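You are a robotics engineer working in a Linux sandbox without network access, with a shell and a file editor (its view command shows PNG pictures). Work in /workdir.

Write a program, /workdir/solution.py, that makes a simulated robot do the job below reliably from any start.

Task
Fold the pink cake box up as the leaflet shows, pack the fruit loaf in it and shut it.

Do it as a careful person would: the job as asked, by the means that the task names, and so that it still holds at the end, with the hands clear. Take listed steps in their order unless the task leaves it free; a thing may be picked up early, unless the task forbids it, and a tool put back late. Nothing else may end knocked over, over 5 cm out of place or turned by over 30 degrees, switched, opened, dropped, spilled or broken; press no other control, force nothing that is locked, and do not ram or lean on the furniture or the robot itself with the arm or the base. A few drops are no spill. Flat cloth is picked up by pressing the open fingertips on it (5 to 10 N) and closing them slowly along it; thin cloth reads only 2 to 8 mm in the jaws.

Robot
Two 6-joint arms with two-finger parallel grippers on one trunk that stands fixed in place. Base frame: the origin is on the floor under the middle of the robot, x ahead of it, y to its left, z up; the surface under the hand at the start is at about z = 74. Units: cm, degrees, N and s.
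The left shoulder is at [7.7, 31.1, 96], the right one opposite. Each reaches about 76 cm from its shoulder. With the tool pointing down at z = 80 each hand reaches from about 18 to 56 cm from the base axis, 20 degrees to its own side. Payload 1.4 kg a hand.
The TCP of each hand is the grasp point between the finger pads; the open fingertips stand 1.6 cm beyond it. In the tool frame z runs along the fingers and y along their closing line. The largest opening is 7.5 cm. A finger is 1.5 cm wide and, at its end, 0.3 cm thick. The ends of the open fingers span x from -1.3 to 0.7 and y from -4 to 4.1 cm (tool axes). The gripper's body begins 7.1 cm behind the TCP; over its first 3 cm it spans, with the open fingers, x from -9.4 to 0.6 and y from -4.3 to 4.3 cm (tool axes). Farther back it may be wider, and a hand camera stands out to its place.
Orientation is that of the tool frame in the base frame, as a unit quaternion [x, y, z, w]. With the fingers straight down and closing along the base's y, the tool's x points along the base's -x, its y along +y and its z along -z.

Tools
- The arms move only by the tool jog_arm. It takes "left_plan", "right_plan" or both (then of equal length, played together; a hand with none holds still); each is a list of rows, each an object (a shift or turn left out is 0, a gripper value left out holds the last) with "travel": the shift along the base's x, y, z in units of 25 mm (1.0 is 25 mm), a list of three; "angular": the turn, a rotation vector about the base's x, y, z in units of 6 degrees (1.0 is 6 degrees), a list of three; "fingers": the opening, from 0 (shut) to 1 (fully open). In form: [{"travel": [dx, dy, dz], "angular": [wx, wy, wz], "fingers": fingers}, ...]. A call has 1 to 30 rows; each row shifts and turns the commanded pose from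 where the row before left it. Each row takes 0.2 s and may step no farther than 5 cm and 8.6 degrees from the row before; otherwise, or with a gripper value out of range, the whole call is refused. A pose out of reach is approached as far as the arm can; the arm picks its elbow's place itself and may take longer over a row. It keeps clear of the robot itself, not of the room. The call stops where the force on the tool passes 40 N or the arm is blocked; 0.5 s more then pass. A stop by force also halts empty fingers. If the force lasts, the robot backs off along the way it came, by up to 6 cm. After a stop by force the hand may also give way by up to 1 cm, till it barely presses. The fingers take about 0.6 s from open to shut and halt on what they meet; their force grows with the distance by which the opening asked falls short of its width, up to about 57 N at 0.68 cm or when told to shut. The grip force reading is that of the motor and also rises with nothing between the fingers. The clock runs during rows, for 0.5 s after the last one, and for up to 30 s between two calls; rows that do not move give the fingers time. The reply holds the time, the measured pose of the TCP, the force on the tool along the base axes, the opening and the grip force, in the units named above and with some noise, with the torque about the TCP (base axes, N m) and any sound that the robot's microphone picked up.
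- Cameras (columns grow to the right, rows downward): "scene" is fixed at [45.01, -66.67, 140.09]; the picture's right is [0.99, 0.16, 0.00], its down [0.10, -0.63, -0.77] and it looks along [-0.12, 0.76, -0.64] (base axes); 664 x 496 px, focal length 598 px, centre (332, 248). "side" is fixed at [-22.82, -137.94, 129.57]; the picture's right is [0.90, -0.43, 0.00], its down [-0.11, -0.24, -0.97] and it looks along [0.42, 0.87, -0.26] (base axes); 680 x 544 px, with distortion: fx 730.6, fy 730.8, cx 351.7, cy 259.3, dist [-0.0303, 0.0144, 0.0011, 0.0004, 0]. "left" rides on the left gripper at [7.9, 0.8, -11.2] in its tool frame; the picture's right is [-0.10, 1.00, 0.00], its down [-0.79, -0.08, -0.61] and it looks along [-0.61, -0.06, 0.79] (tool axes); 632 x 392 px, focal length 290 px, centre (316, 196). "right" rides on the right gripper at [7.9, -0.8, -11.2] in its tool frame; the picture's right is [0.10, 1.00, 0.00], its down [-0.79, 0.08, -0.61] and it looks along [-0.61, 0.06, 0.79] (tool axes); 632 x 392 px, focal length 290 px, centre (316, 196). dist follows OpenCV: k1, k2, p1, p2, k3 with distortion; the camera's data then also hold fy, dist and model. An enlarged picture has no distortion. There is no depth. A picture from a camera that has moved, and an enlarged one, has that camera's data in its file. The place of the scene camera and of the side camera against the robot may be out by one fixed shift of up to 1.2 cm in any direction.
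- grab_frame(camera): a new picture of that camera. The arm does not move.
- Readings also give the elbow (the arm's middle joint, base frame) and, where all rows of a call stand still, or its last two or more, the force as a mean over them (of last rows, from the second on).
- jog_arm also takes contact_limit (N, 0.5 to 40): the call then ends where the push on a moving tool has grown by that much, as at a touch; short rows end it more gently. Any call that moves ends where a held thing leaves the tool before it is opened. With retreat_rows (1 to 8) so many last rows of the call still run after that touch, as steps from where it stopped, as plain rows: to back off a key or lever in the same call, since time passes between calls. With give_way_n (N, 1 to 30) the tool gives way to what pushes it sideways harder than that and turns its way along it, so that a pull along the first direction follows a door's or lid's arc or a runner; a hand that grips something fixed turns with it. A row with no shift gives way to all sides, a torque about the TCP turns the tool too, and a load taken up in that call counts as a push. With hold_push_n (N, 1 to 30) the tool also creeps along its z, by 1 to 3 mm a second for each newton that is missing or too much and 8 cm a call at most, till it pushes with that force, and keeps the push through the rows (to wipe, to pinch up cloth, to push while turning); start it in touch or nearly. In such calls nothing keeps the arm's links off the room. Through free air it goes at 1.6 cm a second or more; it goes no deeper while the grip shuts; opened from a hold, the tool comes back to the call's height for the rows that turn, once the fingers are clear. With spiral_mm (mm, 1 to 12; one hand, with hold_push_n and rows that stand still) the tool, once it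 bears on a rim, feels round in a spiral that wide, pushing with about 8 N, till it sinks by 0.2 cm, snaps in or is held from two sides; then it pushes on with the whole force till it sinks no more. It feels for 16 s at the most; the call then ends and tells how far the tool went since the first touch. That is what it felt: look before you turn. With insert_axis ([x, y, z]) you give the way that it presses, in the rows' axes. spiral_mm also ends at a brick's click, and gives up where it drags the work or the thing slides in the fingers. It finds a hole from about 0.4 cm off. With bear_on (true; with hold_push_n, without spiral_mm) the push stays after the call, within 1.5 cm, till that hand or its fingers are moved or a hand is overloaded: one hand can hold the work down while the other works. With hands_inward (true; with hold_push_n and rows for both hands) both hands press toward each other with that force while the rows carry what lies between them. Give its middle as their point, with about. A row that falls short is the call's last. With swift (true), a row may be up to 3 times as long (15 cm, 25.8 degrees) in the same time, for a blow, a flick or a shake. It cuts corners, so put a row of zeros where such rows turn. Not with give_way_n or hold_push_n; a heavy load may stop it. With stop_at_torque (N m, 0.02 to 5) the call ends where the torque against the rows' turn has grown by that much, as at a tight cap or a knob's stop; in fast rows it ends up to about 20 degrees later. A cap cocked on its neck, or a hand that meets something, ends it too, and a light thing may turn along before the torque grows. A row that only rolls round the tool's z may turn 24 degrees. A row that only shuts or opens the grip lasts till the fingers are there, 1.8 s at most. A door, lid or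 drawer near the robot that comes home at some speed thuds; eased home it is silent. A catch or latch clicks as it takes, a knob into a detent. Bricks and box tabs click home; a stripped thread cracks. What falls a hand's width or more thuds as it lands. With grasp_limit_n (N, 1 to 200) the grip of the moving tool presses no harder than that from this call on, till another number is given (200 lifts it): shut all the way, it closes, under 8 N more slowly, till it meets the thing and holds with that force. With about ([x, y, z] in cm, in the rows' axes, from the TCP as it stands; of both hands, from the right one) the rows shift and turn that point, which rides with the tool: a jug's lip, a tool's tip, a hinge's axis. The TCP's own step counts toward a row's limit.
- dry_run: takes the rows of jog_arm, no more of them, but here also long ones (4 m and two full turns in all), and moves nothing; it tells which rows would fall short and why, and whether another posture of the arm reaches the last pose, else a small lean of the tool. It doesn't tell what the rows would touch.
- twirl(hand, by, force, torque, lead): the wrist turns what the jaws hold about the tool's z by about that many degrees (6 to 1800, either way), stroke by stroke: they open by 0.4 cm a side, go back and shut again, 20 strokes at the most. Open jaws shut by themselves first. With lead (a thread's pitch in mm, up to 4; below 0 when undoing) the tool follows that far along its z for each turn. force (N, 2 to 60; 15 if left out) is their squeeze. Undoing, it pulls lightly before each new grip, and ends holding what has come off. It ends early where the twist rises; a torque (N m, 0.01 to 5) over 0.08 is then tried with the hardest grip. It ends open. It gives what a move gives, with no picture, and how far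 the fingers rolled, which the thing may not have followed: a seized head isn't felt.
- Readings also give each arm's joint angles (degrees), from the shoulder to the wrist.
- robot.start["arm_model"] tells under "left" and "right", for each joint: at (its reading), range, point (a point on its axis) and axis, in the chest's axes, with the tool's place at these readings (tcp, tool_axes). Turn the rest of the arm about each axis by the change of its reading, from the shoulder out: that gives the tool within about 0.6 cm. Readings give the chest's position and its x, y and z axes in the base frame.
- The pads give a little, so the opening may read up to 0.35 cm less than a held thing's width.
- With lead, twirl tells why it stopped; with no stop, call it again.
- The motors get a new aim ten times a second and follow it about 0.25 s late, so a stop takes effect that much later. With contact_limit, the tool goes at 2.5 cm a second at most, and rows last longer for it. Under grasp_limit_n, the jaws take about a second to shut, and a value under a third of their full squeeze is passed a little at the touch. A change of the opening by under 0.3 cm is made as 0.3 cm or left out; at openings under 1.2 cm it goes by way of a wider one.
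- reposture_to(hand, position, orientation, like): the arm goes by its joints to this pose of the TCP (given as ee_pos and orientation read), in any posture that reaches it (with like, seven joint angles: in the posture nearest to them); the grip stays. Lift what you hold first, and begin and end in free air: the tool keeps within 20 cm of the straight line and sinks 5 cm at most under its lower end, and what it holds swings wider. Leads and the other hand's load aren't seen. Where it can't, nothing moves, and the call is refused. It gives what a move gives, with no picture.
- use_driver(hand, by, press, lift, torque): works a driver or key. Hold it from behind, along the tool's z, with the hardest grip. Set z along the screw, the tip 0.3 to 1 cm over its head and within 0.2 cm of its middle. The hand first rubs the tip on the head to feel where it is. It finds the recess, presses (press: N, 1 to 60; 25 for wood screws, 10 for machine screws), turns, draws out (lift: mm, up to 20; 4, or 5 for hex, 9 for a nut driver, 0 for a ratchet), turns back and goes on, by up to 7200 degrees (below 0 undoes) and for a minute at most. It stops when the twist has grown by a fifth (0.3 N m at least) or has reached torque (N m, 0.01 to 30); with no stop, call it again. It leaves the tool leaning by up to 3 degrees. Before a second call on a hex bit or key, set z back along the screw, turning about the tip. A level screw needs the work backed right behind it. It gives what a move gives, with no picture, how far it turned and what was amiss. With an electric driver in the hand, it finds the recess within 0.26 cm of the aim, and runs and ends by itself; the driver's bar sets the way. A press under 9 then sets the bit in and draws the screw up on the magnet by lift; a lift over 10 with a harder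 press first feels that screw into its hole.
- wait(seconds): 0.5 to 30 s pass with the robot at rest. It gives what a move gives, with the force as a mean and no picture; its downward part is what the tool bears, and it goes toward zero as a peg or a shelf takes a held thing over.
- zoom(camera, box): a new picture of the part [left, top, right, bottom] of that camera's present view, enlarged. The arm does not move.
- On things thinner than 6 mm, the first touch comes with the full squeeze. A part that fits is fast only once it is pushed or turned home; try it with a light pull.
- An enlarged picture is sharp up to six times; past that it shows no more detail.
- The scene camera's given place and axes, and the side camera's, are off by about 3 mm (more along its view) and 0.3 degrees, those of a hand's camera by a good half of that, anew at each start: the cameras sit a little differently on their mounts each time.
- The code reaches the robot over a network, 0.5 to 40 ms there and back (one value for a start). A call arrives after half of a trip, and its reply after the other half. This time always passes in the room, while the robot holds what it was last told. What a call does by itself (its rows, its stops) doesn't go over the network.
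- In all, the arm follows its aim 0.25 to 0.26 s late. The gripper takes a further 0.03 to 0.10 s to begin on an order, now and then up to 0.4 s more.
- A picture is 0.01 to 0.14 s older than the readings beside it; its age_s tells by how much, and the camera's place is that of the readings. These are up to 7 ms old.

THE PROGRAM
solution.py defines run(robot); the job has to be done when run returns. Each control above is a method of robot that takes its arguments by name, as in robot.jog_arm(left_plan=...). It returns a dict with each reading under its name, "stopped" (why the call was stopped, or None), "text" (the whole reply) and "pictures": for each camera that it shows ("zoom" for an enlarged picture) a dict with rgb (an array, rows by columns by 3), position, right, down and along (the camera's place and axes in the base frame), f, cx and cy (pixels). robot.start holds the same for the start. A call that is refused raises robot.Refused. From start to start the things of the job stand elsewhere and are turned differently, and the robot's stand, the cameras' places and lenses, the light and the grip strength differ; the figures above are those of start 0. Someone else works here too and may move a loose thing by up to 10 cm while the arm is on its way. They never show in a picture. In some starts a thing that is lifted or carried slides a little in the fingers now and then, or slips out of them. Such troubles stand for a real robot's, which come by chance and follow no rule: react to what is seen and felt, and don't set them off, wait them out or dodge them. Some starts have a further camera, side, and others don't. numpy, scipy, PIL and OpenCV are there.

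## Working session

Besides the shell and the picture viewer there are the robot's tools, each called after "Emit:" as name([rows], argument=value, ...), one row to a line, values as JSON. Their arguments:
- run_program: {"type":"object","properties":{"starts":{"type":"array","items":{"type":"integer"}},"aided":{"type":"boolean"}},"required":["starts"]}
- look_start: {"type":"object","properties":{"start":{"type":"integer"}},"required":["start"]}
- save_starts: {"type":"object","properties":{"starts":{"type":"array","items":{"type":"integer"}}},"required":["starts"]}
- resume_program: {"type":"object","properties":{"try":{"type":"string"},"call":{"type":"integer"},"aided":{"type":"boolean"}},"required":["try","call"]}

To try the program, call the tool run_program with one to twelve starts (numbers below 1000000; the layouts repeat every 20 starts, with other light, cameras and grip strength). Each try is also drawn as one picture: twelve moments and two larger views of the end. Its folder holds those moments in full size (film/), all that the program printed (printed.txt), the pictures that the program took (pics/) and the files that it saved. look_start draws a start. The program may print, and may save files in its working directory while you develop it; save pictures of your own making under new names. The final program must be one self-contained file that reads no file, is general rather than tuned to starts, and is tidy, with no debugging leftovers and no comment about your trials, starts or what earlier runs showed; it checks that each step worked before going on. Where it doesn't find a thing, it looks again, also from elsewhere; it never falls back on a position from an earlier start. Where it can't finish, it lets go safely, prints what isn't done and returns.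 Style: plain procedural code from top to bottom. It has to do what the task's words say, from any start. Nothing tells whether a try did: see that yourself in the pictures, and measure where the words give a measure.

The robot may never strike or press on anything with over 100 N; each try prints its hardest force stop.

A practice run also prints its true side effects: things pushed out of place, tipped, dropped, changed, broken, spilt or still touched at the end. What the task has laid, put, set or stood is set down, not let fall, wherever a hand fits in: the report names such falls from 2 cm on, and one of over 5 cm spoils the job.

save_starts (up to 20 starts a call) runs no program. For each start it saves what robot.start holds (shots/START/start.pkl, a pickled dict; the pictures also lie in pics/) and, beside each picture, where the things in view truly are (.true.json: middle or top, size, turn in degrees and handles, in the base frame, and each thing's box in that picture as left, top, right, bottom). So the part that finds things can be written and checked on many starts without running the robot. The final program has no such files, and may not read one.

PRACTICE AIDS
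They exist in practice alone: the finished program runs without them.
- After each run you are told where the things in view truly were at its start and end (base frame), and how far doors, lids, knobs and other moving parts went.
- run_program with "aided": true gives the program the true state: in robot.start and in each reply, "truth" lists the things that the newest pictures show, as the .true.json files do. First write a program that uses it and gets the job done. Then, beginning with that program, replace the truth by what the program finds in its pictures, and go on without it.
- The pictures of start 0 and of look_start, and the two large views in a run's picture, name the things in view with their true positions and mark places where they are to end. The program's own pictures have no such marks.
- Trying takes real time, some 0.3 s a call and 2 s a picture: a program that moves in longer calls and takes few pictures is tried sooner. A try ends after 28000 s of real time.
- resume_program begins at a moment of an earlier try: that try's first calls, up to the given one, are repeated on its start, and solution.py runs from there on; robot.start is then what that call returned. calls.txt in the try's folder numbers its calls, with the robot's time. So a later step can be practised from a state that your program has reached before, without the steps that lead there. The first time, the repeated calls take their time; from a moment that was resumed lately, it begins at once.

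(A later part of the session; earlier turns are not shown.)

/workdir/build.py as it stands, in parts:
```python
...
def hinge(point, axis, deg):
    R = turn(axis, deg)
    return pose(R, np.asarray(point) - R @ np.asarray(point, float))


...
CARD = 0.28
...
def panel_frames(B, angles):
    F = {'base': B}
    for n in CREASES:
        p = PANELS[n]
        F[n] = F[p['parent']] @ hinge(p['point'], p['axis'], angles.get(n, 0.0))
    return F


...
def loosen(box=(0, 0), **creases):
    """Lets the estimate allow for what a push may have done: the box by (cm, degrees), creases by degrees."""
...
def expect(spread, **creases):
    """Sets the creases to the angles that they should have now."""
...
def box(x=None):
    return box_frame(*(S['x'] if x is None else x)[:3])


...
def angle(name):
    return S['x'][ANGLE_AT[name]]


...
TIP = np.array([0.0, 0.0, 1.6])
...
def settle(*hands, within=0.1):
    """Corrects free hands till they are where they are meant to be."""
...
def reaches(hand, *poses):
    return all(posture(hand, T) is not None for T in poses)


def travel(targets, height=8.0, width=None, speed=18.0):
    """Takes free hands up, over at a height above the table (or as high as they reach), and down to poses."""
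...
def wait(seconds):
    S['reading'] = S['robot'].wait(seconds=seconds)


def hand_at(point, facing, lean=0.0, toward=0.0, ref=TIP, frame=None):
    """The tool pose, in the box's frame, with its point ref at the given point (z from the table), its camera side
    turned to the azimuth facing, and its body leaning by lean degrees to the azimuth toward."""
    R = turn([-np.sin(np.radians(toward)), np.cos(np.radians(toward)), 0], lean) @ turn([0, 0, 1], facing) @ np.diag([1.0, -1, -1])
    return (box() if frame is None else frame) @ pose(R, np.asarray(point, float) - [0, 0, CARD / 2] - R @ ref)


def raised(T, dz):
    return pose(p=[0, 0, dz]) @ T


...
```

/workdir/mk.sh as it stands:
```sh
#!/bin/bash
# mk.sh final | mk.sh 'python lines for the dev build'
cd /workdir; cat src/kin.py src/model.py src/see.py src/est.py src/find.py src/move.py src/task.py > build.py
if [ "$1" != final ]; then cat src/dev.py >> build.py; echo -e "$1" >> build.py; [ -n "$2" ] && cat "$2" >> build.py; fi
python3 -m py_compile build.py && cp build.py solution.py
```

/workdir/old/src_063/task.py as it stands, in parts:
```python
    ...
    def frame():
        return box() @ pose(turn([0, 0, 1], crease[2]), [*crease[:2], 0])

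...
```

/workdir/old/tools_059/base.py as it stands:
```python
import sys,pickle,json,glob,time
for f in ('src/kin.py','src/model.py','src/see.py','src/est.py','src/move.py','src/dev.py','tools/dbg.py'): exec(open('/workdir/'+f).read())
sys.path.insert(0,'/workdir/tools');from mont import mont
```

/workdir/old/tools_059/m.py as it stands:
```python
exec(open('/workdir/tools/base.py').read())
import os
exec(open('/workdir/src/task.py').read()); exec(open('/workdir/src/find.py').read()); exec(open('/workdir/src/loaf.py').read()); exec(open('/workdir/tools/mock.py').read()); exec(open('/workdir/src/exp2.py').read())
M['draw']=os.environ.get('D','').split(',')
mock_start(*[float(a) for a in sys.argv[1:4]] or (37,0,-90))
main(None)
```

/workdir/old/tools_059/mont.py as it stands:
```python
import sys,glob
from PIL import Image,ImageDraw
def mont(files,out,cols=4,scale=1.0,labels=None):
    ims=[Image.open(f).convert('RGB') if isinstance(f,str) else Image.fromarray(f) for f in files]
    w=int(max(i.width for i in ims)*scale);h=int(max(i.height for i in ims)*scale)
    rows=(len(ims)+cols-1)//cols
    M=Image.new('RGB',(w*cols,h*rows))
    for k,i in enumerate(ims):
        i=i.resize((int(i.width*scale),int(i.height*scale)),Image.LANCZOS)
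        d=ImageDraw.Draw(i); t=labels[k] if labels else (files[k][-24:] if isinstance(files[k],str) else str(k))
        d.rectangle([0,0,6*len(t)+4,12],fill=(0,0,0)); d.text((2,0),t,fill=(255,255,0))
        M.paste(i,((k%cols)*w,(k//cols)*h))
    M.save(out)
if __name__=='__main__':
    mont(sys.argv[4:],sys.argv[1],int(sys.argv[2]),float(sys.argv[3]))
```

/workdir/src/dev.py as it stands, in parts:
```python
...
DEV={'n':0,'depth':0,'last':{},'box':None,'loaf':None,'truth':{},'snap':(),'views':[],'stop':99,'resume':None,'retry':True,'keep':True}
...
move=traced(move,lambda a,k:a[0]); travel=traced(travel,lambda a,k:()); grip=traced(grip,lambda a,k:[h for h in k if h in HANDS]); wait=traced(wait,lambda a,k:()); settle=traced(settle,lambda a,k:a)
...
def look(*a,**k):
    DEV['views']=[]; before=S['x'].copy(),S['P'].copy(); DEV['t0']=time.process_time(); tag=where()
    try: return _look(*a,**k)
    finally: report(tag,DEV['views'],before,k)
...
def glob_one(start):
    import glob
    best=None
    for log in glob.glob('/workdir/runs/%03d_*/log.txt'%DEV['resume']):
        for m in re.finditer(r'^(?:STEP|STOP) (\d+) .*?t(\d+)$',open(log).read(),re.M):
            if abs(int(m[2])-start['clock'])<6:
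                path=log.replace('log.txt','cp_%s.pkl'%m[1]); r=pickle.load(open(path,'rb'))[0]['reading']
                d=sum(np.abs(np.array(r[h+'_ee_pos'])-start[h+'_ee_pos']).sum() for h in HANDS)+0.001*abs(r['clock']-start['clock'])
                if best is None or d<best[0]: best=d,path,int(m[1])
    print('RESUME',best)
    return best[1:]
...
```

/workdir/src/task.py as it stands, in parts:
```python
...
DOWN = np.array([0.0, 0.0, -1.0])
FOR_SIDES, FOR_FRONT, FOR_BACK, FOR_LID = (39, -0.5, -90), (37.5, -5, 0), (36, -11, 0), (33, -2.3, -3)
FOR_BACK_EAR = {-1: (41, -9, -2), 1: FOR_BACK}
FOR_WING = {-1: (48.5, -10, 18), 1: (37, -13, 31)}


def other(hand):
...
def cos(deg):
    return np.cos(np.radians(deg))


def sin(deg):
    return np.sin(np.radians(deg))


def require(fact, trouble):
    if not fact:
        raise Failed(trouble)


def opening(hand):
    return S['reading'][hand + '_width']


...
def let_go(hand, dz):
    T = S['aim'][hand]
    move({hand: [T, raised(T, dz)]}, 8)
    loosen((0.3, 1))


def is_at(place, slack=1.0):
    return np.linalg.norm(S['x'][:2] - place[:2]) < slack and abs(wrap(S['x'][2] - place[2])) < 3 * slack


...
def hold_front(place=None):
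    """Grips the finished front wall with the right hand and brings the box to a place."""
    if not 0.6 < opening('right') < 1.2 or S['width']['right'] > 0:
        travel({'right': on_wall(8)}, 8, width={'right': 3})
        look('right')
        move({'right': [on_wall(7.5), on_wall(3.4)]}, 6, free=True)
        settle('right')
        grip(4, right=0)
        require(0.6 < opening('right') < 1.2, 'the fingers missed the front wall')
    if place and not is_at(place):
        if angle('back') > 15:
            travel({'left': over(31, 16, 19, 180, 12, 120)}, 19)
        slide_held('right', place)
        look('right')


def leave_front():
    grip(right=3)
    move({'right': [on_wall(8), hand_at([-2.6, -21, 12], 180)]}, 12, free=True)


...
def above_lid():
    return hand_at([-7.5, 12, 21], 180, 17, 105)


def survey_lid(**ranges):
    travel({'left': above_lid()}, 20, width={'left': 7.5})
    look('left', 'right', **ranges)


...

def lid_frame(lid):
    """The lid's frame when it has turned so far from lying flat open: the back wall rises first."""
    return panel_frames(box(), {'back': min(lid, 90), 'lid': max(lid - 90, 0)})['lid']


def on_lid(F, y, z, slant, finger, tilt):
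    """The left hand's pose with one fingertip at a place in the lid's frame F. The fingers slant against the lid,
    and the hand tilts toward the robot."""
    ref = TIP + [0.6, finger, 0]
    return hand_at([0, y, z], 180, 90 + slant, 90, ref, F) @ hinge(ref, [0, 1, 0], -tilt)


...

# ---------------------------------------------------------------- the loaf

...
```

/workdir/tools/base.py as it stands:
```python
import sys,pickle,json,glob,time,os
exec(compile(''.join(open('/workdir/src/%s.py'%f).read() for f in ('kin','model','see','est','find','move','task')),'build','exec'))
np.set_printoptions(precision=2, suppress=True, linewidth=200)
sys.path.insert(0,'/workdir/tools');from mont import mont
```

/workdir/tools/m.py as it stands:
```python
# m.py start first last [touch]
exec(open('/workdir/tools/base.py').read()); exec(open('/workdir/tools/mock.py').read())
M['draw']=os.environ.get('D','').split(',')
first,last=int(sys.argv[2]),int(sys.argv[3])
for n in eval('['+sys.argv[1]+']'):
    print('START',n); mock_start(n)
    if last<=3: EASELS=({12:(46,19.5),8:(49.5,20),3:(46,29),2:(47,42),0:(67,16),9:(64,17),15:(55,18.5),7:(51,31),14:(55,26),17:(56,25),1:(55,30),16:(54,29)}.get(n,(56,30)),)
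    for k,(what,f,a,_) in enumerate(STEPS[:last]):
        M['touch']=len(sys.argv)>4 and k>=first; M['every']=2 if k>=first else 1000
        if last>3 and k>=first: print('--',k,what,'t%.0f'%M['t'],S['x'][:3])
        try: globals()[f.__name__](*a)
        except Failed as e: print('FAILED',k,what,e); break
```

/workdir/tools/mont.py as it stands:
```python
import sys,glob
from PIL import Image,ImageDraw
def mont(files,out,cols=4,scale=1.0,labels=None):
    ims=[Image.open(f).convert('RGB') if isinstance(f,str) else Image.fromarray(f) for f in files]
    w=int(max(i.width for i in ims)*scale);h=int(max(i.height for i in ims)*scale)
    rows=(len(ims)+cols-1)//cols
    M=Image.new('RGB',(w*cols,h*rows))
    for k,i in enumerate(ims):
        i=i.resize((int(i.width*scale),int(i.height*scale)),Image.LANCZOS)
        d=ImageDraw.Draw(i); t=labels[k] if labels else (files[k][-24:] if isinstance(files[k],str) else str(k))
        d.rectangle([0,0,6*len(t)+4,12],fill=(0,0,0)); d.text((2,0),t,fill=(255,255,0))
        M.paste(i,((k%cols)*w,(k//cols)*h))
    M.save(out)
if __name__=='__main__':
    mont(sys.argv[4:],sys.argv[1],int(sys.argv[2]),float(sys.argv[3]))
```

```bash
cd /workdir && cat runs/082_start11/log.txt | cut -c1-200 | head -60; ls runs/082_start11/*.jpg; cat tools/mock.py; cat src/see.py
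```

```text
RESUME (np.float64(0.030000000000003357), '/workdir/runs/081_start11/cp_15.pkl', 15)
STEP 15 shut the lid #376 t663
 t hold_front:998 #378 t666 | box [32. -2.8 -3. ] | loaf [31.9 -2.8 177. 1.8]
LOOK 1 hold_front:999 #379 agree 111/117 err [0.8 0.3 0.1] inner 92/87 cpu 0.1
 m hold_front:1000 #380 t667 | r tip [-2.6 -4.5 3.5] off [-0. 0.2 0.1] F [-0. 1. 1.] w 2.99
 s hold_front:1001 #382 t669 | r tip [-2.6 -4.8 3.3] off [-0. -0. -0.1] F [-0. 1. -4.] w 2.99
 g hold_front:1002 #383 t671 | r tip [-2.6 -4.9 3.4] off [-0. -0.1 0. ] F [-0. 0. 0.] w 0.87
 t shut_lid:21 #386 t677 
LOOK 2 shut_lid:22 #388 agree 36/37 81/81 err [0.8 0.4 0. ]  cpu 0.3
 m shut_lid:24 #389 t679 | l tip [0.6 17.1 9.9] off [-0. 0.1 0. ] F [1. 1. 3.] w 5.52
 m bring:7 #390 t681 back 56 flap 71 | box [32. -3.1 -3. ] | l tip [0.3 12.7 12.1] off [-0.3 -0.1 -0.2] F [1. 1. -3.] w 5.52
 m bring:7 #391 t683 back 64 flap 92 lid 4 | loaf [32. -3.1 177. 1.9] | l tip [0.3 9.7 12.7] off [-0.3 -0.1 -0.4] F [1. 1. -2.] w 4.53
 m bring:7 #392 t684 back 72 flap 100 lid 6 | l tip [0.2 7.5 13. ] off [-0.3 0.1 -0.5] F [0. 2. -0.] w 4.26
 g leave_front:1012 #394 t686 | r tip [-2.5 -5.1 3.6] off [0. -0.4 0.2] F [-1. 0. -1.] w 2.99
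 m leave_front:1013 #395 t689 | r tip [-2.3 -21. 12.2] off [0.3 -0. 0.2] F [4. 2. -1.] w 2.99
 t shut_lid:28 #398 t696 
 m bring:7 #399 t698 back 86 flap 103 lid 8 | l tip [0.2 3.6 13.1] off [-0.4 0.1 -0.4] F [-4. 3. 2.] w 3.96
 m bring:7 #400 t700 back 90 flap 119 | l tip [0.3 2.1 12.2] off [-0.3 0.6 -0.5] F [-2. 3. 2.] w 3.61
 m bring:7 #401 t702 flap 129 lid 20 | l tip [0.3 0.9 10.9] off [-0.3 1.1 -0.4] F [-4. 5. 2.] w 3.68
LOOK 4 bring:14 #402 agree 73/75 err [ 0.8  0.1 -0.7] back 82/90 flap 118/129 lid 32/19 cpu 0.2
LOOK 5 bring:15 #403 agree 2/30 err [0.8 0.8 0. ] flap 102/126 inner 92/88 lid 34/18 cpu 0.2
TROUBLE look ('left',) the box is not where it was #403
after #403 t702 flap 126 | l tip [0.3 0.9 10.9] off [-0.3 1.1 -0.4] F [-4. 5. 2.] w 3.68
 m bring:7 #404 t704 flap 134 lid 36 | box [32. -3.4 -3. ] | l tip [0.3 -0.1 9.2] off [-0.3 1. 0.1] F [-2. 3. 3.] w 3.75
 s bring:9 #407 t706 lid 38 | loaf [32. -3.5 176. 1.8] | l tip [0.3 -0.7 9.1] off [-0.2 0.4 0. ] F [1. -0. 3.] w 3.75
LOOK 6 bring:14 #408 agree 72/84 err [ 0.8  0.1 -1. ] back 86/90 flap 124/133 lid 44/38 cpu 0.2
LOOK 7 bring:15 #409 agree 3/8 err [0.8 1.1 0. ] flap 114/133 inner 92/88 lid 52/38 cpu 0.2
TROUBLE look ('left',) the box is not where it was #409
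after #409 t706 | l tip [0.3 -0.7 9.1] off [-0.2 0.4 0. ] F [1. -0. 3.] w 3.75
 m bring:7 #410 t708 flap 138 lid 47 | box [32. -3.9 -4. ] | loaf [31.9 -3.8 176. 1.8] | l tip [0.3 -1. 8.5] off [-0.3 0.1 0.5] F [-3. 7. 3.] w 3.43
 s bring:9 #413 t711 flap 141 lid 52 | l tip [0.5 -0.9 7.8] off [-0.1 0.2 -0.2] F [-2. 2. 5.] w 3.43
 m bring:7 #414 t712 back 89 flap 138 lid 60 | l tip [0.3 -1.1 7.2] off [-0.3 0.3 0.3] F [-5. 7. 3.] w 3.75
 s bring:9 #417 t715 bearL 91 lid 65 | l tip [0.4 -1.2 6.9] off [-0.1 0.1 -0. ] F [-1. 3. 1.] w 3.75
 m shut_lid:33 #418 t718 back 90 flap 103 lid 68 | l tip [0.3 -2.1 7.3] off [-0.3 0.4 1.1] F [-2. 0. 21.] w 6.00
 w shut_lid:34 #419 t727 | box [32. -3.9 -3. ]
 m let_go:903 #420 t730 flap 82 lid 39 | l tip [0.3 -2.7 14.6] off [-0.3 -0.2 -0.6] F [0. 0. -2.] w 5.77
 t shut_lid:38 #422 t736 back 38 flap 68 lid 30
LOOK 8 shut_lid:39 #424 agree 19/53 22/28 err [0.9 0.3 0. ] back 88/38 bearL 97/91 flap 88/68 lid 91/30 cpu 0.8
FINISHED
END back 38 bearL 91 bearR 91 fearL 90 fearR 90 flap 68 front 90 inner 88 lid 30 sideL 90 sideR 90 top 91 wingL 92 wingR 93 box [32. -4. -3.] loaf [ 31.9  -3.9 176.    1.8] t736
runs/082_start11/s001_hold_front_right.jpg
runs/082_start11/s002_shut_lid_left.jpg
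runs/082_start11/s003_shut_lid_right.jpg
runs/082_start11/s004_bring_right.jpg
runs/082_start11/s005_bring_left.jpg
runs/082_start11/s006_bring_right.jpg
runs/082_start11/s007_bring_left.jpg
runs/082_start11/s008_shut_lid_left.jpg
runs/082_start11/s009_shut_lid_right.jpg
# offline kinematic stand-in: exec after tools/base.py and task files
from scipy.spatial import ConvexHull
def boxpts(x,y,z): return np.array([(a,b,c) for a in x for b in y for c in z],float)
def hand_parts(h,w):
    P={}
    for s in (1,-1):
        lev=lambda z,x0,t: boxpts([x0,0.6],[s*w/2,s*(w/2+t)],[z])
        P['f%+d'%s]=np.vstack([lev(1.6,-0.85,0.3),lev(-2.4,-5.6,1.5)])
        P['u%+d'%s]=np.vstack([lev(-2.4,-5.6,1.5),lev(-3.7,-9.4,2.0),lev(-6.3,-9.4,2.3)])
    P['rail']=boxpts([-9.4,0.8],[-4.4,4.4],[-8.6,-6.3])
    a=np.arange(8)*np.pi/4
    P['cyl']=np.array([(-4.4+3.1*np.cos(t),3.1*np.sin(t),z) for t in a for z in (-8.6,-17)])
    P['plug']=boxpts([-9.6,-6],[-1.5,1.5],[-12,-8.6])
    y=0.8 if h=='left' else -0.8
    P['boom']=boxpts([-1.5,8],[min(0,y)-0.5,max(0,y)+0.5],[-13,-12]); P['cam']=boxpts([7.2,10.4],[y-1.3,y+1.3],[-14,-10.7])
    return P
def solid(V,step=0.7):
    H=ConvexHull(V); E={tuple(sorted((s[i],s[j]))) for s in H.simplices for i,j in((0,1),(1,2),(0,2))}
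    pts=np.vstack([np.linspace(V[i],V[j],int(np.linalg.norm(V[i]-V[j])/step)+2) for i,j in E])
    return np.unique(H.equations.round(5),axis=0),pts
_c={}
def hand_solids(h,w):
    k=(h,round(w*2)/2)
    if k not in _c: _c[k]={n:solid(V) for n,V in hand_parts(*k).items()}
    return _c[k]
PS={n:solid(np.array([(x,y,z) for x,y in p['poly'] for z in (-.14,.14)]),0.5) for n,p in PANELS.items()}
def gap(A,TA,B,TB):
    T=np.linalg.inv(TB)@TA; P=apply(T,A[1]); d=(P@B[0][:,:3].T+B[0][:,3]).max(1).min()
    if d>4: return d
    P=apply(np.linalg.inv(T),B[1]); return min(d,(P@A[0][:,:3].T+A[0][:,3]).max(1).min())
def caps(h,q):
    T,_,p=forward(S['arm'][h],q,True); wr=apply(T,[-4.4,0,-17])
    return {'upper':(p[1],p[2],4.0),'fore':(p[2],p[3],4.0),'wrist':(p[3],p[4],3.8),'neck':(p[4],wr,3.5)}
EASELS=((46,19.5),)
M={'tag':'','rep':{},'t':0,'frames':[],'every':2}
def note(k,v,what):
    r=M['rep'].setdefault(M['tag'],{})
    if k not in r or v<r[k][0]: r[k]=(v,what)
def easel_dist(E):
    return min(np.linalg.norm(np.maximum(np.c_[x0-E[:,0],y0-0.2*np.maximum(E[:,0]-x0,0)-E[:,1],E[:,2]-100.5],0),axis=1).min() for x0,y0 in EASELS)
def check(q,w,c=''):
    T={h:forward(S['arm'][h],q[h]) for h in HANDS}; H={h:hand_solids(h,w[h]) for h in HANDS}
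    W={h:np.vstack([apply(T[h],s[1]) for s in H[h].values()]) for h in HANDS}
    C={h:{n:(np.linspace(a,b,12),r) for n,(a,b,r) in caps(h,q[h]).items()} for h in HANDS}
    if np.linalg.norm(T['left'][:3,3]-T['right'][:3,3])<34:
        note(c+'hands',*min((gap(a,T['left'],b,T['right']),m+'/'+n) for m,a in H['left'].items() for n,b in H['right'].items()))
    for h,o in (HANDS,HANDS[::-1]):
        for n,(P,r) in C[h].items():
            note(c+'arms',np.linalg.norm(P[:,None]-W[o][None,::3],axis=2).min()-r,h[0]+n+'/hand')
            for m,(Q,r2) in C[o].items(): note(c+'arms',np.linalg.norm(P[:,None]-Q[None],axis=2).min()-r-r2,h[0]+n+'/'+m)
        A=np.vstack([W[h]]+[P-[r,0,0] for n,(P,r) in C[h].items() if n in('wrist','neck')])
        note(c+'ped',np.maximum(A[:,0]-16,np.maximum(A[:,2]-88,82-A[:,2])).min(),h[0])
        if not c:
            for n,(E,r) in {'hand':(W[h],0),**C[h]}.items(): note('easel',easel_dist(E)-r,h[0]+n)
        if not c: note('table',*min((apply(T[h],s[1])[:,2].min()-74,h[0]+n) for n,s in H[h].items() if n[0]!='f'))
def mock_follow(goals,widths=None,strains=None,free=False,rest=1,**o):
    n=len(next(iter(goals.values()))); widths=widths or {}
    for i in range(n):
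        for h in goals:
            q=S['goal'][h]=np.array(goals[h][i]); c=q+(strains[h][i] if strains else 0); rg=S['arm'][h]['range']
            room=np.minimum(c-rg[:,0],rg[:,1]-c)+[0,0,-5,0,0,M.get('j6',6)]; note('limit',room.min(),h[0]+'j%d'%(room.argmin()+1))
            if h in widths: S['width'][h]=widths[h][i]
            S['command'][h]=c
        if i%M['every']==0 or i==n-1:
            check(S['goal'],S['width'])
            if any(np.abs(S['command'][h]-S['goal'][h]).max()>1 for h in HANDS): check(S['command'],S['width'],'C')
    M['t']+=0.2*(n+rest)+0.5
    for h in goals: set_reading(h)
def set_reading(h):
    T=forward(S['arm'][h],S['goal'][h]); r=S['reading']
    r[h+'_ee_pos']=T[:3,3]; r[h+'_orientation']=Rot.from_matrix(T[:3,:3]).as_quat(); r[h+'_width']=S['width'][h]
    j=np.zeros(7); j[JOINTS]=S['goal'][h]; r[h+'_joint angles']=j
def touching(margin=0.3):
    out=[]
    for h in HANDS:
        T=forward(S['arm'][h],S['goal'][h])
        for n,F in frames().items():
            d,m=min((gap(a,T,PS[n],F),m) for m,a in hand_solids(h,S['width'][h]).items())
            if d<margin: out.append('%s%s/%s %.1f'%(h[0],m,n,d))
    return out
def picture(name,views=((25,-60),(10,0),(89,-90)),size=420,span=44):
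    ims=[]
    for el,az in views:
        e=turn([0,0,1],az)@turn([0,1,0],-el); R=box()[:3,:3]@e; c=box()[:3,3]+[0,0,8]
        pr=lambda P:np.int32(np.c_[(P-c)@R[:,1],-(P-c)@R[:,2]]*size/span+size/2)
        im=np.full((size,size,3),255,np.uint8); items=[]
        for n,F in frames().items():
            P=apply(F,np.c_[PANELS[n]['poly'],np.zeros(len(PANELS[n]['poly']))]); items.append((P,(200,170,255)))
        for h,col in zip(HANDS,((200,140,100),(110,180,110))):
            T=forward(S['arm'][h],S['goal'][h]); items+=[(apply(T,V),col) for V in hand_parts(h,S['width'][h]).values()]
            for a,b,r in caps(h,S['goal'][h]).values(): cv2.line(im,*map(tuple,pr(np.array([a,b]))),(225,225,225),int(2*r*size/span))
        for P,col in sorted(items,key=lambda i:(i[0]@R[:,0]).mean()):
            u=cv2.convexHull(pr(P)); o=im.copy(); cv2.fillPoly(o,[u],col); im=cv2.addWeighted(o,.7,im,.3,0); cv2.polylines(im,[u],True,(40,40,40))
        ims.append(im)
    im=np.hstack(ims); cv2.putText(im,name,(5,15),0,.5,(0,0,0)); M['frames'].append(im); cv2.imwrite('/workdir/v/m.png',np.vstack(M['frames']))
def mock_start(n=17,place=None,loaf=None):
    st=pickle.load(open('/workdir/shots/%d/start.pkl'%n,'rb'))
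    class Refused(Exception): pass
    class R: start=st
    R.Refused=Refused
    start_estimate(); start_motion(R); S['clicks']=2; S['reading']=dict(st); M['t']=0; M['rep']={}
    T={t['name']:t for f in glob.glob('/workdir/shots/%d/pics/*.true.json'%n) for t in json.load(open(f))['things']}
    b=T['pink cake box']; S['x'][:3]=place or (*b['centre'][:2],b['yaw'])
    M['loaf']=loaf or (*T['fruit loaf']['centre'][:2],T['fruit loaf']['yaw'])
def mock_grip(rest=3,**w):
    for h in HANDS:
        if h in w: S['width'][h]=w[h]; set_reading(h)
LIM={'Chands':3.5,'Carms':5,'Cped':2.5,'hands':3.5,'arms':5,'ped':2.5,'table':1,'limit':10,'easel':2.5}
def say(tag,touch=False,always=False):
    r=M['rep'].pop(M['tag'],{})
    bad=' '.join('%s %.1f %s;'%(k,*v) for k,v in r.items() if v[0]<LIM[k])
    if bad or always: print('%-22s t%.0f'%(tag,M['t']),bad,'|' if touch else '',', '.join(touching()) if touch else '')
    if tag in M.get('draw',()): picture(tag)
follow=mock_follow; grip=mock_grip
def wait(s): M['t']+=s
def settle(*a,**k): pass
def look(*a,**k): return [None]
def find_box(views=()):
    if not views:
        x,y,z=32, np.clip(S['x'][1], -5, 8), 16
        travel({'left': over(x, y + 14, z), 'right': over(x, y - 14, z)}, z)
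def begin(): pass
def grab(*a,**k): return None
def see_loaf(*a): return (*M['loaf'],0)
def require(fact,trouble): pass
def opening(hand):
    w=S['width'][hand]
    return 0.85 if w==0 and np.linalg.norm(tip(hand)-[-2.6,-4.75,3.4])<1.5 else w
_put=put_loaf
def put_loaf(T,w):
    _put(T,w); M['loaf']=(*apply(T,TIP)[:2],180)
def traced(f):
    def g(*a,**k):
        M['depth']=M.get('depth',0)+1
        try: return f(*a,**k)
        finally:
            M['depth']-=1
            if not M['depth']:
                fr=sys._getframe(1); say(' %s:%d'%(fr.f_code.co_name,fr.f_lineno),M.get('touch'),M.get('touch'))
    return g
move=traced(move); travel=traced(travel)

def easel_gap(B):
    P=np.vstack([apply(F,PS[n][1]) for n,F in frames(np.r_[B,S['x'][3:]]).items()]); z=P[:,2]-74
    return easel_dist(P)
_slide=slide_held
def slide_held(hand,*stops):
    st=np.vstack([S['x'][:3],stops])
    note('easel',min(easel_gap(p) for a,b in zip(st,st[1:]) for p in np.linspace(a,b,7)[1:]),'box'); _slide(hand,*stops)
def make_view(pic, C=None):
    """A picture with its colour maps: 'pink' is red minus green after white balance."""
    rgb = pic['rgb'].astype(np.float32)
    soft = cv2.GaussianBlur(rgb, (0, 0), 1.2) + 4
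    a, b = np.log(soft[..., 0] / soft[..., 1]), np.log(soft[..., 2] / soft[..., 1])
    grey = (soft[..., 1] > 60) & (a < 0.17)
    a0, b0 = (np.median(a[grey]), np.median(b[grey])) if grey.mean() > 0.03 else (0.05, -0.03)
    a, b = a - a0, b - b0
    pink = cv2.GaussianBlur(rgb[..., 0] * np.float32(np.exp(-a0)) - rgb[..., 1], (0, 0), 0.8)
    mask = (a > 0.15) & (b > -0.02) & (pink > 14)
    return {'pic': pic, 'C': camera_pose(pic) if C is None else C, 'pink': pink, 'mask': mask,
            'grey': cv2.GaussianBlur(rgb.mean(2), (0, 0), 0.8), 'crust': (a > 0.35) & (b < -0.2),
            'dark': soft.max(2) < 75, 'hidden': np.zeros(mask.shape, bool)}


def inside(poly, Q, margin):
    """Which points lie in a (nearly convex) outline, by at least the margin."""
    hull = cv2.convexHull(poly.astype(np.float32))[:, 0]
    e = np.roll(hull, -1, 0) - hull
    n = np.c_[e[:, 1], -e[:, 0]] / np.linalg.norm(e, axis=1)[:, None]
    return (Q @ n.T - (hull * n).sum(1)).max(-1) < -margin


def covered(F, eye, X, own, margin=-0.1):
    """Which points are hidden from the eye by another panel."""
    out = np.zeros(len(X), bool)
    for name, T in F.items():
        if name == own:
            continue
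        e = (eye - T[:3, 3]) @ T[:3, :3]
        Q = (X - T[:3, 3]) @ T[:3, :3]
        far = Q[:, 2] * np.sign(e[2]) < 0
        if far.any():
            t = e[2] / (e[2] - Q[far, 2])
            out[far] |= inside(PANELS[name]['poly'], e[:2] + t[:, None] * (Q[far, :2] - e[:2]), margin)
    return out


def visible_outline(view, F):
    """Outline points that the view should show: panel index, place on the panel, pixel, outward normal in the picture."""
    eye, (h, w) = view['C'][:3, 3], view['mask'].shape
    rows = []
    for k, (name, S) in enumerate(SAMPLES.items()):
        T = F[name]
        e = (eye - T[:3, 3]) @ T[:3, :3]
        L = np.c_[S[:, :2], np.full(len(S), np.sign(e[2]) * CARD / 2)]
        X = apply(T, L)
        keep = (S[:, 4] > 0) & (np.abs(e[2]) > 0.15 * np.linalg.norm(e - L, axis=1)) & ((X - eye) @ view['C'][:3, 2] > 3)
        keep[keep] = ~covered(F, eye, X[keep], name)
        L, X, N = L[keep], X[keep], np.c_[S[keep, 2:4], np.zeros(keep.sum())] @ T[:3, :3].T
        u = project(view['pic'], view['C'], X)
        t = project(view['pic'], view['C'], X + 0.05 * np.cross(T[:3, 2], N)) - u
        n = np.c_[t[:, 1], -t[:, 0]] / np.linalg.norm(t, axis=1)[:, None]
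        n *= np.sign(((project(view['pic'], view['C'], X + 0.05 * N) - u) * n).sum(1))[:, None]
        rows.append(np.c_[np.full(len(L), k), L, u, n])
    R = np.vstack(rows)
    R = R[(R[:, 4] > 3) & (R[:, 4] < w - 4) & (R[:, 5] > 3) & (R[:, 5] < h - 4)]
    return R[~view['hidden'][R[:, 5].astype(int), R[:, 4].astype(int)]]


def profiles(image, u, n, offsets, border=cv2.BORDER_REPLICATE):
    P = (u[:, None] + offsets[None, :, None] * n[:, None]).astype(np.float32)
    return cv2.remap(image, P[..., 0], P[..., 1], cv2.INTER_LINEAR, borderMode=border)


def match_outline(view, F, reach):
    """For each outline point the nearest place along its normal where the pink ends."""
    R = visible_outline(view, F)
    if not len(R):
        return R, np.zeros((0, 2)), np.zeros(0, bool)
    u, n = R[:, 4:6], R[:, 6:8]
    t = np.c_[-n[:, 1], n[:, 0]]
    d = np.arange(-reach - 3.0, reach + 3.01, 0.5)
    P = sum(profiles(view['pink'], u + s * t, n, d) for s in (-1.5, 0, 1.5)) / 3
    M = profiles(view['mask'].astype(np.float32), u, n, d)
    H = profiles(view['hidden'].astype(np.float32), u, n, d)
    drop = P[:, 3:-9] - P[:, 9:-3]
    edge = np.where((M[:, :-12] > 0.5) & (H[:, 6:-6] < 0.5) & (drop > 0.3 * P[:, 3:-9]) & (drop > 8), drop, 0)
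    peak = np.zeros_like(edge)
    peak[:, 1:-1] = np.where((drop[:, 1:-1] >= drop[:, :-2]) & (drop[:, 1:-1] > drop[:, 2:]), edge[:, 1:-1], 0)
    d = d[6:-6]
    j = np.argmax(np.minimum(peak, 25) / (1 + (2 * d / reach) ** 2), 1).clip(1, len(d) - 2)
    i = np.arange(len(R))
    l, c, r = drop[i, j - 1], drop[i, j], drop[i, j + 1]
    shift = d[j] + 0.25 * ((l - r) / np.minimum(l - 2 * c + r, -1e-3)).clip(-1, 1)
    return R, u + shift[:, None] * n, peak[i, j] > 0


def descends(name, root):
    return name is not None and (name == root or descends(PANELS[name]['parent'], root))


MOVED_BY = {n: np.array([descends(m, n) for m in PANELS]) for n in CREASES}


def render(view, F, shrink=1):
    h, w = view['mask'].shape
    out = np.zeros((h // shrink, w // shrink), np.uint8)
    for name, T in F.items():
        poly = PANELS[name]['poly']
        u = (project(view['pic'], view['C'], apply(T, np.c_[poly, np.zeros(len(poly))])) + 0.5) / shrink - 0.5
        cv2.fillPoly(out, [np.round(u.clip(-1e4, 1e4) * 8).astype(np.int32)], 1, shift=3)
    return out
```

```bash
cd /workdir && python3 tools/mont.py v/a.png 2 1 runs/082_start11/s004_bring_right.jpg runs/082_start11/s006_bring_right.jpg runs/082_start11/s002_shut_lid_left.jpg runs/082_start11/s008_shut_lid_left.jpg
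```

```text
(no output)
```

View /workdir/v/a.png

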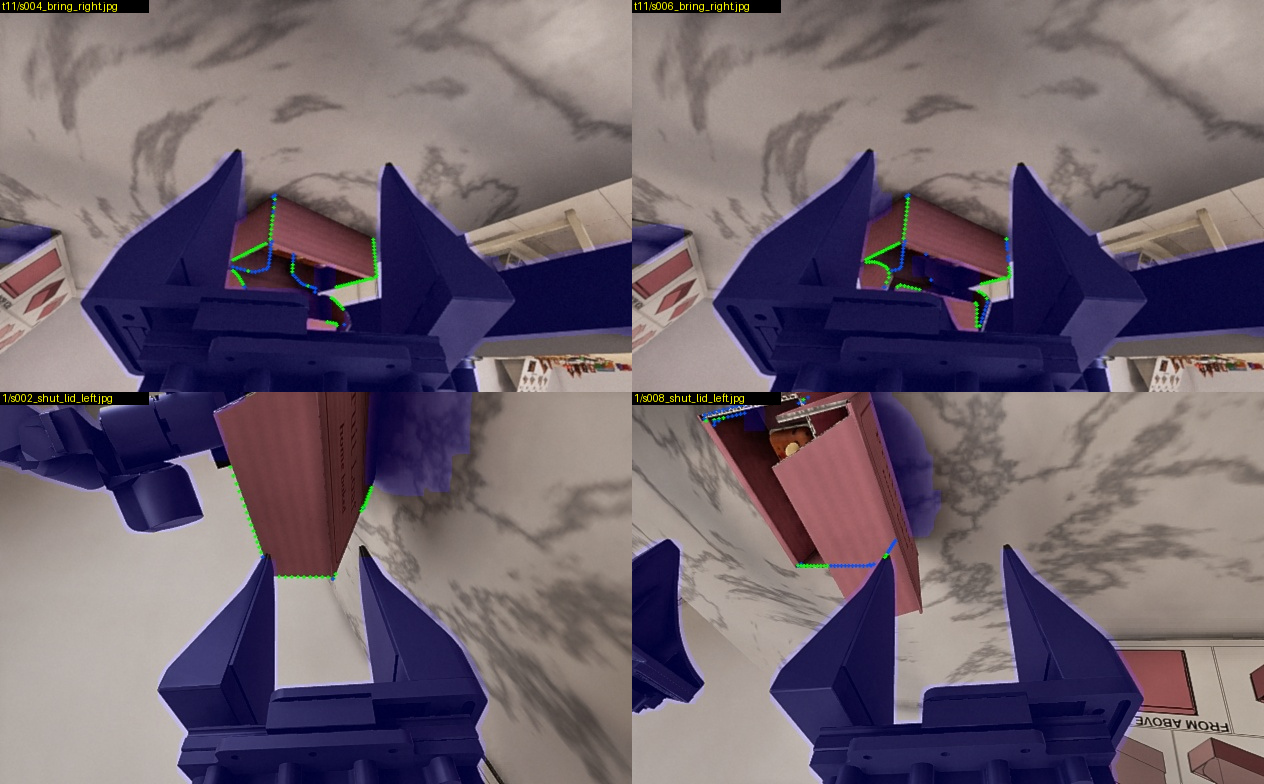

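```bash
cd /workdir && cp src/task.py old/task_083.py && python3 - <<'E'
import re
t=open('src/task.py').read()
a=t.index('def lid_frame(lid):'); b=t.index('# ---------------------------------------------------------------- the loaf')
new='''def on_lid(back, lid, y, z, slant, finger, tilt):
    """The left hand's pose with one fingertip at a place (y, z) in the lid's frame. The fingers slant against the lid,
    and the hand tilts toward the robot."""
    F, ref = panel_frames(box(), {'back': back, 'lid': lid})['lid'], TIP + [0.6, finger, 0]
    return hand_at([0, y, z], 180, 90 + slant, 90, ref, F) @ hinge(ref, [0, 1, 0], -tilt)


def on_flap(back, lid, flap, r, tilt, slant=90.0):
    """The pose of the left hand, opened to JAWS, with one fingertip on the flap, r from its crease, and the other on the
    lid, or off it where the slant is limited."""
    y, z = 19.8 + r * cos(flap) + CARD / 2 * sin(flap), CARD / 2 * (1 - cos(flap)) + r * sin(flap)
    return on_lid(back, lid, y, z, min(slant, np.degrees(np.arccos(z / JAWS))), -JAWS / 2, tilt)


def watching():
    return hand_at([0, -13, 6], 180, 40, -90)


def shut_lid():
    """Takes the corner of lid and flap between the open fingers, bends the flap in, brings it down inside the front wall
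    and presses the lid home. The flap is bent as little as will do, since only its spring holds the lid shut;
    the right camera follows the box, which may slide meanwhile."""
    def bring(turned, flap):
        back = np.interp(turned, [back0 + lid0, 90 + 1.3 * lid0, 200], [back0, 90, 86])
        force, along = np.interp(flap, [62, 110], [1, 3.5]), min(turned, 118)
        move({'left': on_flap(back, turned - back, flap, 3, tilt, 0.4 * turned + 5)}, 4,
             push={'left': box()[:3, 1:3] @ [-force * cos(along), -force * sin(along)]})
        if turned > 130:
            settle('left', within=0.2)
        expect(6, back=back, lid=turned - back, flap=flap)
        loosen((0.3, 1))
        look('right')
    if angle('back') + angle('lid') > 172:
        return
    if not is_at(FOR_LID, 1.5):
        hold_front(FOR_LID)
        leave_front()
    tilt = next((t for t in range(15, 30, 2) if reaches('left', on_flap(88, 70, 113, 3, t - 3))), 30)
    travel({'right': watching()}, 10, width={'right': 7.5})
    if angle('lid') < 15:
        travel({'left': raised(on_flap(88, 62, 113, 3, tilt), 2)}, 18, width={'left': JAWS})
    look('left', 'right')
    back0, lid0, flap0 = angle('back'), angle('lid'), angle('flap')
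    travel({'left': on_flap(back0, lid0, flap0 - 45, 4.2, tilt, 22)}, 18, width={'left': JAWS})
    move({'left': on_flap(back0, lid0, flap0 - 4, 3, tilt, 0.4 * (back0 + lid0) + 5)}, 4, free=True)
    for turned in (56, 66, 78, 92, 107, 122, 136, 145, 151, 158):
        if turned > back0 + lid0 + 5:
            bring(turned, min(flap0 + 1.3 * (turned - back0 - lid0), np.interp(turned, [122, 136, 145], [92, 98, 113])))
    path = [on_lid(89, turned - 89, 15.3, 0, slant, 2.9, tilt) for turned, slant in ((161, 66), (163, 85), (172, 94), (182, 104))]
    move({'left': path}, 3, width={'left': 5.8}, push={'left': np.outer([3, 3.5, 6, 10], DOWN)}, ref=TIP + [0.6, 2.9, 0])
    wait(8)
    let_go('left', 9)
    expect(3, back=88, lid=92, flap=88)
    loosen((0.6, 2))
    travel({'left': hand_at([0, 3, 15], 175, 15, 100)}, 13)
    look('left', 'right', lid=(40, 96))
    require(angle('back') + angle('lid') > 172, 'the lid does not stay shut')


'''
t=t[:a]+new+t[b:]
t=t.replace("FOR_WING = {-1: (48.5, -10, 18), 1: (37, -13, 31)}\n","FOR_WING = {-1: (48.5, -10, 18), 1: (37, -13, 31)}\nJAWS = 4.0\n")
t=t.replace("""        require(0.6 < opening('right') < 1.2, 'the fingers missed the front wall')
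""","""        require(0.6 < opening('right') < 1.2, 'the fingers missed the front wall')
        loosen((0.2, 1))
""")
open('src/task.py','w').write(t)
E
cat tools/base.py; python3 tools/m.py 17 15 16 t | tail -24 | cut -c1-200
```

```text
import sys,pickle,json,glob,time,os
exec(compile(''.join(open('/workdir/src/%s.py'%f).read() for f in ('kin','model','see','est','find','move','task')),'build','exec'))
np.set_printoptions(precision=2, suppress=True, linewidth=200)
sys.path.insert(0,'/workdir/tools');from mont import mont
 lift_side:1047        t83 easel 1.8 lhand;  
 lift_side:1048        t85 easel 1.9 lhand;  
 lift_side:1054        t90 easel 2.3 lhand;  
 lift_side:1055        t91 easel 2.3 lhand;  
 fold_side:1073        t93 easel 1.1 lwrist;  
 slide_held:970        t271 easel 2.2 box;  
-- 15 shut the lid t476 [33.  -2.3 -3. ]
 shut_lid:1363         t481  | 
 shut_lid:1365         t486 limit 5.5 lj4; easel 2.4 lhand; | 
 shut_lid:1368         t493 limit 5.5 lj4; easel 0.0 lhand; | 
 shut_lid:1369         t494  | lf-1/flap 0.2
 bring:1350            t496  | lf+1/lid 0.2, lf+1/flap -0.0
 bring:1350            t497  | lf+1/lid -0.1, lf+1/flap -0.1
 bring:1350            t499  | lf+1/lid -0.3, lf+1/flap -0.3
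 bring:1350            t500  | lf+1/lid -0.2, lf+1/flap -0.2
 bring:1350            t502  | lf+1/lid -0.6, lf+1/flap -0.5
 bring:1350            t503  | lf+1/lid -0.6, lf+1/flap -0.5
 bring:1350            t505  | lf+1/lid -0.2, lf+1/flap -0.1
 bring:1350            t506  | lf+1/lid -0.1, lf-1/flap -0.1
 bring:1350            t507 hands 3.5 rail/f+1; Carms 4.9 lwrist/hand; | lf+1/lid -0.1, lf-1/flap -0.0
 bring:1350            t508 limit 8.3 lj4; hands 1.9 u-1/u+1; arms 3.4 lwrist/hand; Chands 1.9 u-1/u+1; Carms 2.2 lwrist/hand; Cped 2.3 l; | lf+1/lid -0.1, lf-1/flap -0.0
 shut_lid:1374         t512 hands 2.1 u-1/u+1; arms 4.2 lwrist/hand; Cped 1.6 l; | lf+1/lid -0.3
 let_go:904            t522 Cped 1.9 l; | 
 shut_lid:1379         t524  | 
```

```bash
cd /workdir && python3 - <<'E'
t=open('src/task.py').read()
t=t.replace("JAWS = 4.0","JAWS = 4.3").replace("hand_at([0, -13, 6], 180, 40, -90)","hand_at([0, -15, 5], 180, 45, -90)")
t=t.replace("""    if angle('lid') < 15:
        travel({'left': raised(on_flap(88, 62, 113, 3, tilt), 2)}, 18, width={'left': JAWS})
    look('left', 'right')
    back0, lid0, flap0 = angle('back'), angle('lid'), angle('flap')
    travel({'left': on_flap(back0, lid0, flap0 - 45, 4.2, tilt, 22)}, 18, width={'left': JAWS})
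""","""    entering = on_flap(88, 62, 113, 3, tilt)
    travel({'left': raised(entering, 2 if angle('lid') < 15 else 10)}, 18, width={'left': JAWS})
    look('left', 'right')
    back0, lid0, flap0 = angle('back'), angle('lid'), angle('flap')
    before = on_flap(back0, lid0, flap0 - 45, 4.2, tilt, 22)
    move({'left': [raised(entering, 11), raised(before, 7), before]}, free=True)
""")
t=t.replace("""    travel({'right': watching()}, 10, width={'right': 7.5})
    entering""","""    entering""").replace("travel({'left': raised(entering, 2 if angle('lid') < 15 else 10)}, 18, width={'left': JAWS})","travel({'right': watching()}, 10, width={'right': 7.5})\n    travel({'left': raised(entering, 2 if angle('lid') < 15 else 10)}, 18, width={'left': JAWS})")
open('src/task.py','w').write(t)
E
python3 tools/m.py 17 15 16 t | tail -17 | cut -c1-200; sed -i 's/^        try: globals/        try: globals/' tools/m.py
```

```text
 put_loaf:1441         t12 easel 1.0 lhand;  
 drag:927              t18 easel 0.0 lhand;  
 lift_side:1042        t77 easel 1.8 lhand;  
 lift_side:1044        t79 easel 1.8 lhand;  
 press:898             t80 easel 1.8 lhand;  
 press:899             t82 easel 1.8 lhand;  
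 lift_side:1047        t83 easel 1.8 lhand;  
 lift_side:1048        t85 easel 1.9 lhand;  
 lift_side:1054        t90 easel 2.3 lhand;  
 lift_side:1055        t91 easel 2.3 lhand;  
 fold_side:1073        t93 easel 1.1 lwrist;  
 slide_held:970        t271 easel 2.2 box;  
-- 15 shut the lid t476 [33.  -2.3 -3. ]
 shut_lid:1364         t481  | 
 shut_lid:1365         t487 limit 5.0 lj4; easel 2.3 lhand; | 
 shut_lid:1369         t487  | 
FAILED 15 shut the lid the left hand does not reach [33.1 -3.9 94.3]
```

```bash
cd /workdir && python3 - <<'E'
t=open('src/task.py').read()
a=t.index("    entering = on_flap(88"); b=t.index("    move({'left': on_flap(back0, lid0, flap0 - 4")
t=t[:a]+"""    travel({'right': watching()}, 10, width={'right': 7.5})
    if angle('lid') < 15:
        travel({'left': above_lid()}, 20)
        travel({'left': raised(on_flap(88, 62, 113, 3, tilt), 1)}, 18)
        look('left', 'right')
    survey_lid()
    back0, lid0, flap0 = angle('back'), angle('lid'), angle('flap')
    travel({'left': on_flap(back0, lid0, flap0 - 45, 4.2, tilt, 22)}, 18, width={'left': JAWS})
"""+t[b:]
open('src/task.py','w').write(t)
E
python3 tools/m.py 17 15 16 t | tail -20 | cut -c1-200
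```

```text
-- 15 shut the lid t476 [33.  -2.3 -3. ]
 shut_lid:1363         t481  | 
 shut_lid:1365         t484  | 
 shut_lid:1366         t490 limit 5.4 lj4; | 
 survey_lid:1243       t494 limit 5.1 lj4; | 
 shut_lid:1370         t499  | 
 shut_lid:1371         t501  | lf-1/flap 0.2
 bring:1350            t502  | lf+1/lid -0.1, lf+1/flap -0.1
 bring:1350            t504  | lf+1/lid -0.5, lf+1/flap -0.4
 bring:1350            t505  | lf+1/lid -0.6, lf+1/flap -0.6
 bring:1350            t507  | lf+1/lid -0.6, lf+1/flap -0.6
 bring:1350            t508  | lf+1/lid -0.1, lf+1/flap 0.2
 bring:1350            t510  | lf+1/lid -0.1, lf+1/flap 0.2
 bring:1350            t511  | lf+1/lid -0.1, lf-1/flap -0.0
 bring:1350            t512  | lf+1/lid -0.2, lf-1/flap -0.1
 bring:1350            t513  | lf+1/lid -0.2, lf-1/flap 0.1
 bring:1350            t514  | lf+1/lid -0.1, lf-1/flap 0.1
 shut_lid:1376         t518  | lf+1/lid -0.3
 let_go:904            t528  | 
 shut_lid:1381         t531  | 
```

```bash
cd /workdir && python3 - <<'E'
t=open('src/dev.py').read()
t=t.replace("for log in glob.glob('/workdir/runs/%03d_*/log.txt'%DEV['resume']):","for log in [f for n in np.atleast_1d(DEV['resume']) for f in glob.glob('/workdir/runs/%03d_*/log.txt'%n)]:")
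open('src/dev.py','w').write(t)
E
cat /tmp/x.py; ./mk.sh "DEV.update(resume=(78,81),fine=True)" /tmp/x.py; grep "^STEP 15" runs/078*/log.txt runs/081_*/log.txt
```

```text
def do_step(action,arguments,ranges):
    S['again']=False; return attempt(action,*arguments)
runs/078_start0/log.txt:STEP 15 shut the lid #366 t646
runs/078_start3/log.txt:STEP 15 shut the lid #353 t644
runs/078_start7/log.txt:STEP 15 shut the lid #338 t603
runs/078_start8/log.txt:STEP 15 shut the lid #461 t802
runs/081_start10/log.txt:STEP 15 shut the lid #396 t693
runs/081_start11/log.txt:STEP 15 shut the lid #376 t663
runs/081_start13/log.txt:STEP 15 shut the lid #407 t721
runs/081_start14/log.txt:STEP 15 shut the lid #452 t777
runs/081_start15/log.txt:STEP 15 shut the lid #416 t742
runs/081_start9/log.txt:STEP 15 shut the lid #538 t898
```

Emit:
resume_program(try="081_start11", call=376, aided=true)

```text
start 11: the program ran to its end; ended at 721 s after 51 calls; force stops 0; side effects: none; picture: runs/084_start11/film.png
truly, at the start (base frame, cm): pink cake box middle [35.8, 15.4, 74.1], turned -114.0 degrees; fruit loaf middle [37.1, -12.5, 75.5], turned -129.0 degrees; pink cake box inside top [36.0, 15.3, 74.3], turned -114.0 degrees; pink cake box right back ear middle [38.6, 2.8, 74.1], turned to 0.0 degrees (shut 90.0, open 0.0); pink cake box right side middle [31.6, 6.0, 74.1], turned to -0.0 degrees (shut 90.0, open 0.0); pink cake box right lid wing middle [46.1, 0.8, 74.1], turned to 0.0 degrees (shut 90.0, open 0.0); pink cake box right front ear middle [24.5, 9.2, 74.1], turned to -0.0 degrees (shut 90.0, open 0.0); pink cake box front wall middle [28.7, 18.6, 74.1], turned to -0.0 degrees (shut 90.0, open 0.0); pink cake box wall top middle [26.0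, 19.8, 74.1], turned to -0.0 degrees (shut 90.0, open 0.0); pink cake box inner wall middle [23.3, 21.0, 74.1], turned to -0.0 degrees (shut 90.0, open 0.0); pink cake box left front ear middle [33.0, 27.9, 74.1], turned to -0.0 degrees (shut 90.0, open 0.0); pink cake box back wall middle [43.0, 12.1, 74.1], turned to -0.0 degrees (shut 90.0, open 0.0); pink cake box left side middle [40.1, 24.8, 74.1], turned to -0.0 degrees (shut 90.0, open 0.0); pink cake box lid middle [49.6, 9.1, 74.1], turned to -0.0 degrees (shut 90.0, open 0.0); pink cake box left back ear middle [47.1, 21.6, 74.1], turned to 0.0 degrees (shut 90.0, open 0.0); pink cake box lid flap middle [55.8, 6.3, 74.1], turned to -0.0 degrees (shut 90.0, open 0.0)
truly, at the end (base frame, cm): pink cake box middle [31.9, -2.9, 74.1], turned -3.0 degrees; fruit loaf middle [31.9, -2.9, 75.8], turned 177.0 degrees; pink cake box inside top [31.9, -2.7, 74.3], turned -3.0 degrees; pink cake box lid flap middle [32.3, 5.1, 88.6], turned to 65.2 degrees (shut 90.0, open 0.0); pink cake box wall top middle [31.6, -7.7, 79.4], turned to 92.1 degrees (shut 90.0, open 0.0); pink cake box left lid wing middle [25.1, 4.9, 83.3], turned to 92.1 degrees (shut 90.0, open 0.0); pink cake box lid middle [32.3, 6.3, 82.8], turned to 32.7 degrees (shut 90.0, open 0.0); pink cake box right lid wing middle [39.3, 4.2, 83.3], turned to 92.8 degrees (shut 90.0, open 0.0); pink cake box inner wall middle [31.7, -7.4, 76.8], turned to 87.1 degrees (shut 90.0, open 0.0); pink cake box front wall middle [31.6, -8.1, 76.8], turned to 89.5 degrees (shut 90.0, open 0.0); pink cake box left side middle [24.2, -2.5, 76.8], turned to 89.7 degrees (shut 90.0, open 0.0); pink cake box left back ear middle [27.4, 2.0, 76.8], turned to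 92.3 degrees (shut 90.0, open 0.0); pink cake box right back ear middle [36.8, 1.7, 76.8], turned to 90.6 degrees (shut 90.0, open 0.0); pink cake box right side middle [39.5, -3.3, 76.8], turned to 89.7 degrees (shut 90.0, open 0.0); pink cake box back wall middle [32.2, 4.0, 76.2], turned to 49.5 degrees (shut 90.0, open 0.0)
truly, parts that move: pink cake box right back ear turns from 90 (shut) to 0 (open) degrees: 0 at the start, 0 to 90.6 on the way, 90.6 at the end; pink cake box right side turns from 90 (shut) to 0 (open) degrees: -0 at the start, -0 to 89.7 on the way, 89.7 at the end; pink cake box right lid wing turns from 90 (shut) to 0 (open) degrees: 0 at the start, 0 to 92.8 on the way, 92.8 at the end; pink cake box right front ear turns from 90 (shut) to 0 (open) degrees: -0 at the start, -0 to -0 on the way, -0 at the end; pink cake box front wall turns from 90 (shut) to 0 (open) degrees: -0 at the start, -0 to 89.5 on the way, 89.5 at the end; pink cake box wall top turns from 90 (shut) to 0 (open) degrees: -0 at the start, -0 to 92.1 on the way, 92.1 at the end; pink cake box inner wall turns from 90 (shut) to 0 (open) degrees: -0 at the start, -0 to 87.1 on the way, 87.1 at the end; pink cake box left front ear turns from 90 (shut) to 0 (open) degrees: -0 at the start, -0 to -0 on the way, -0 at the end
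```

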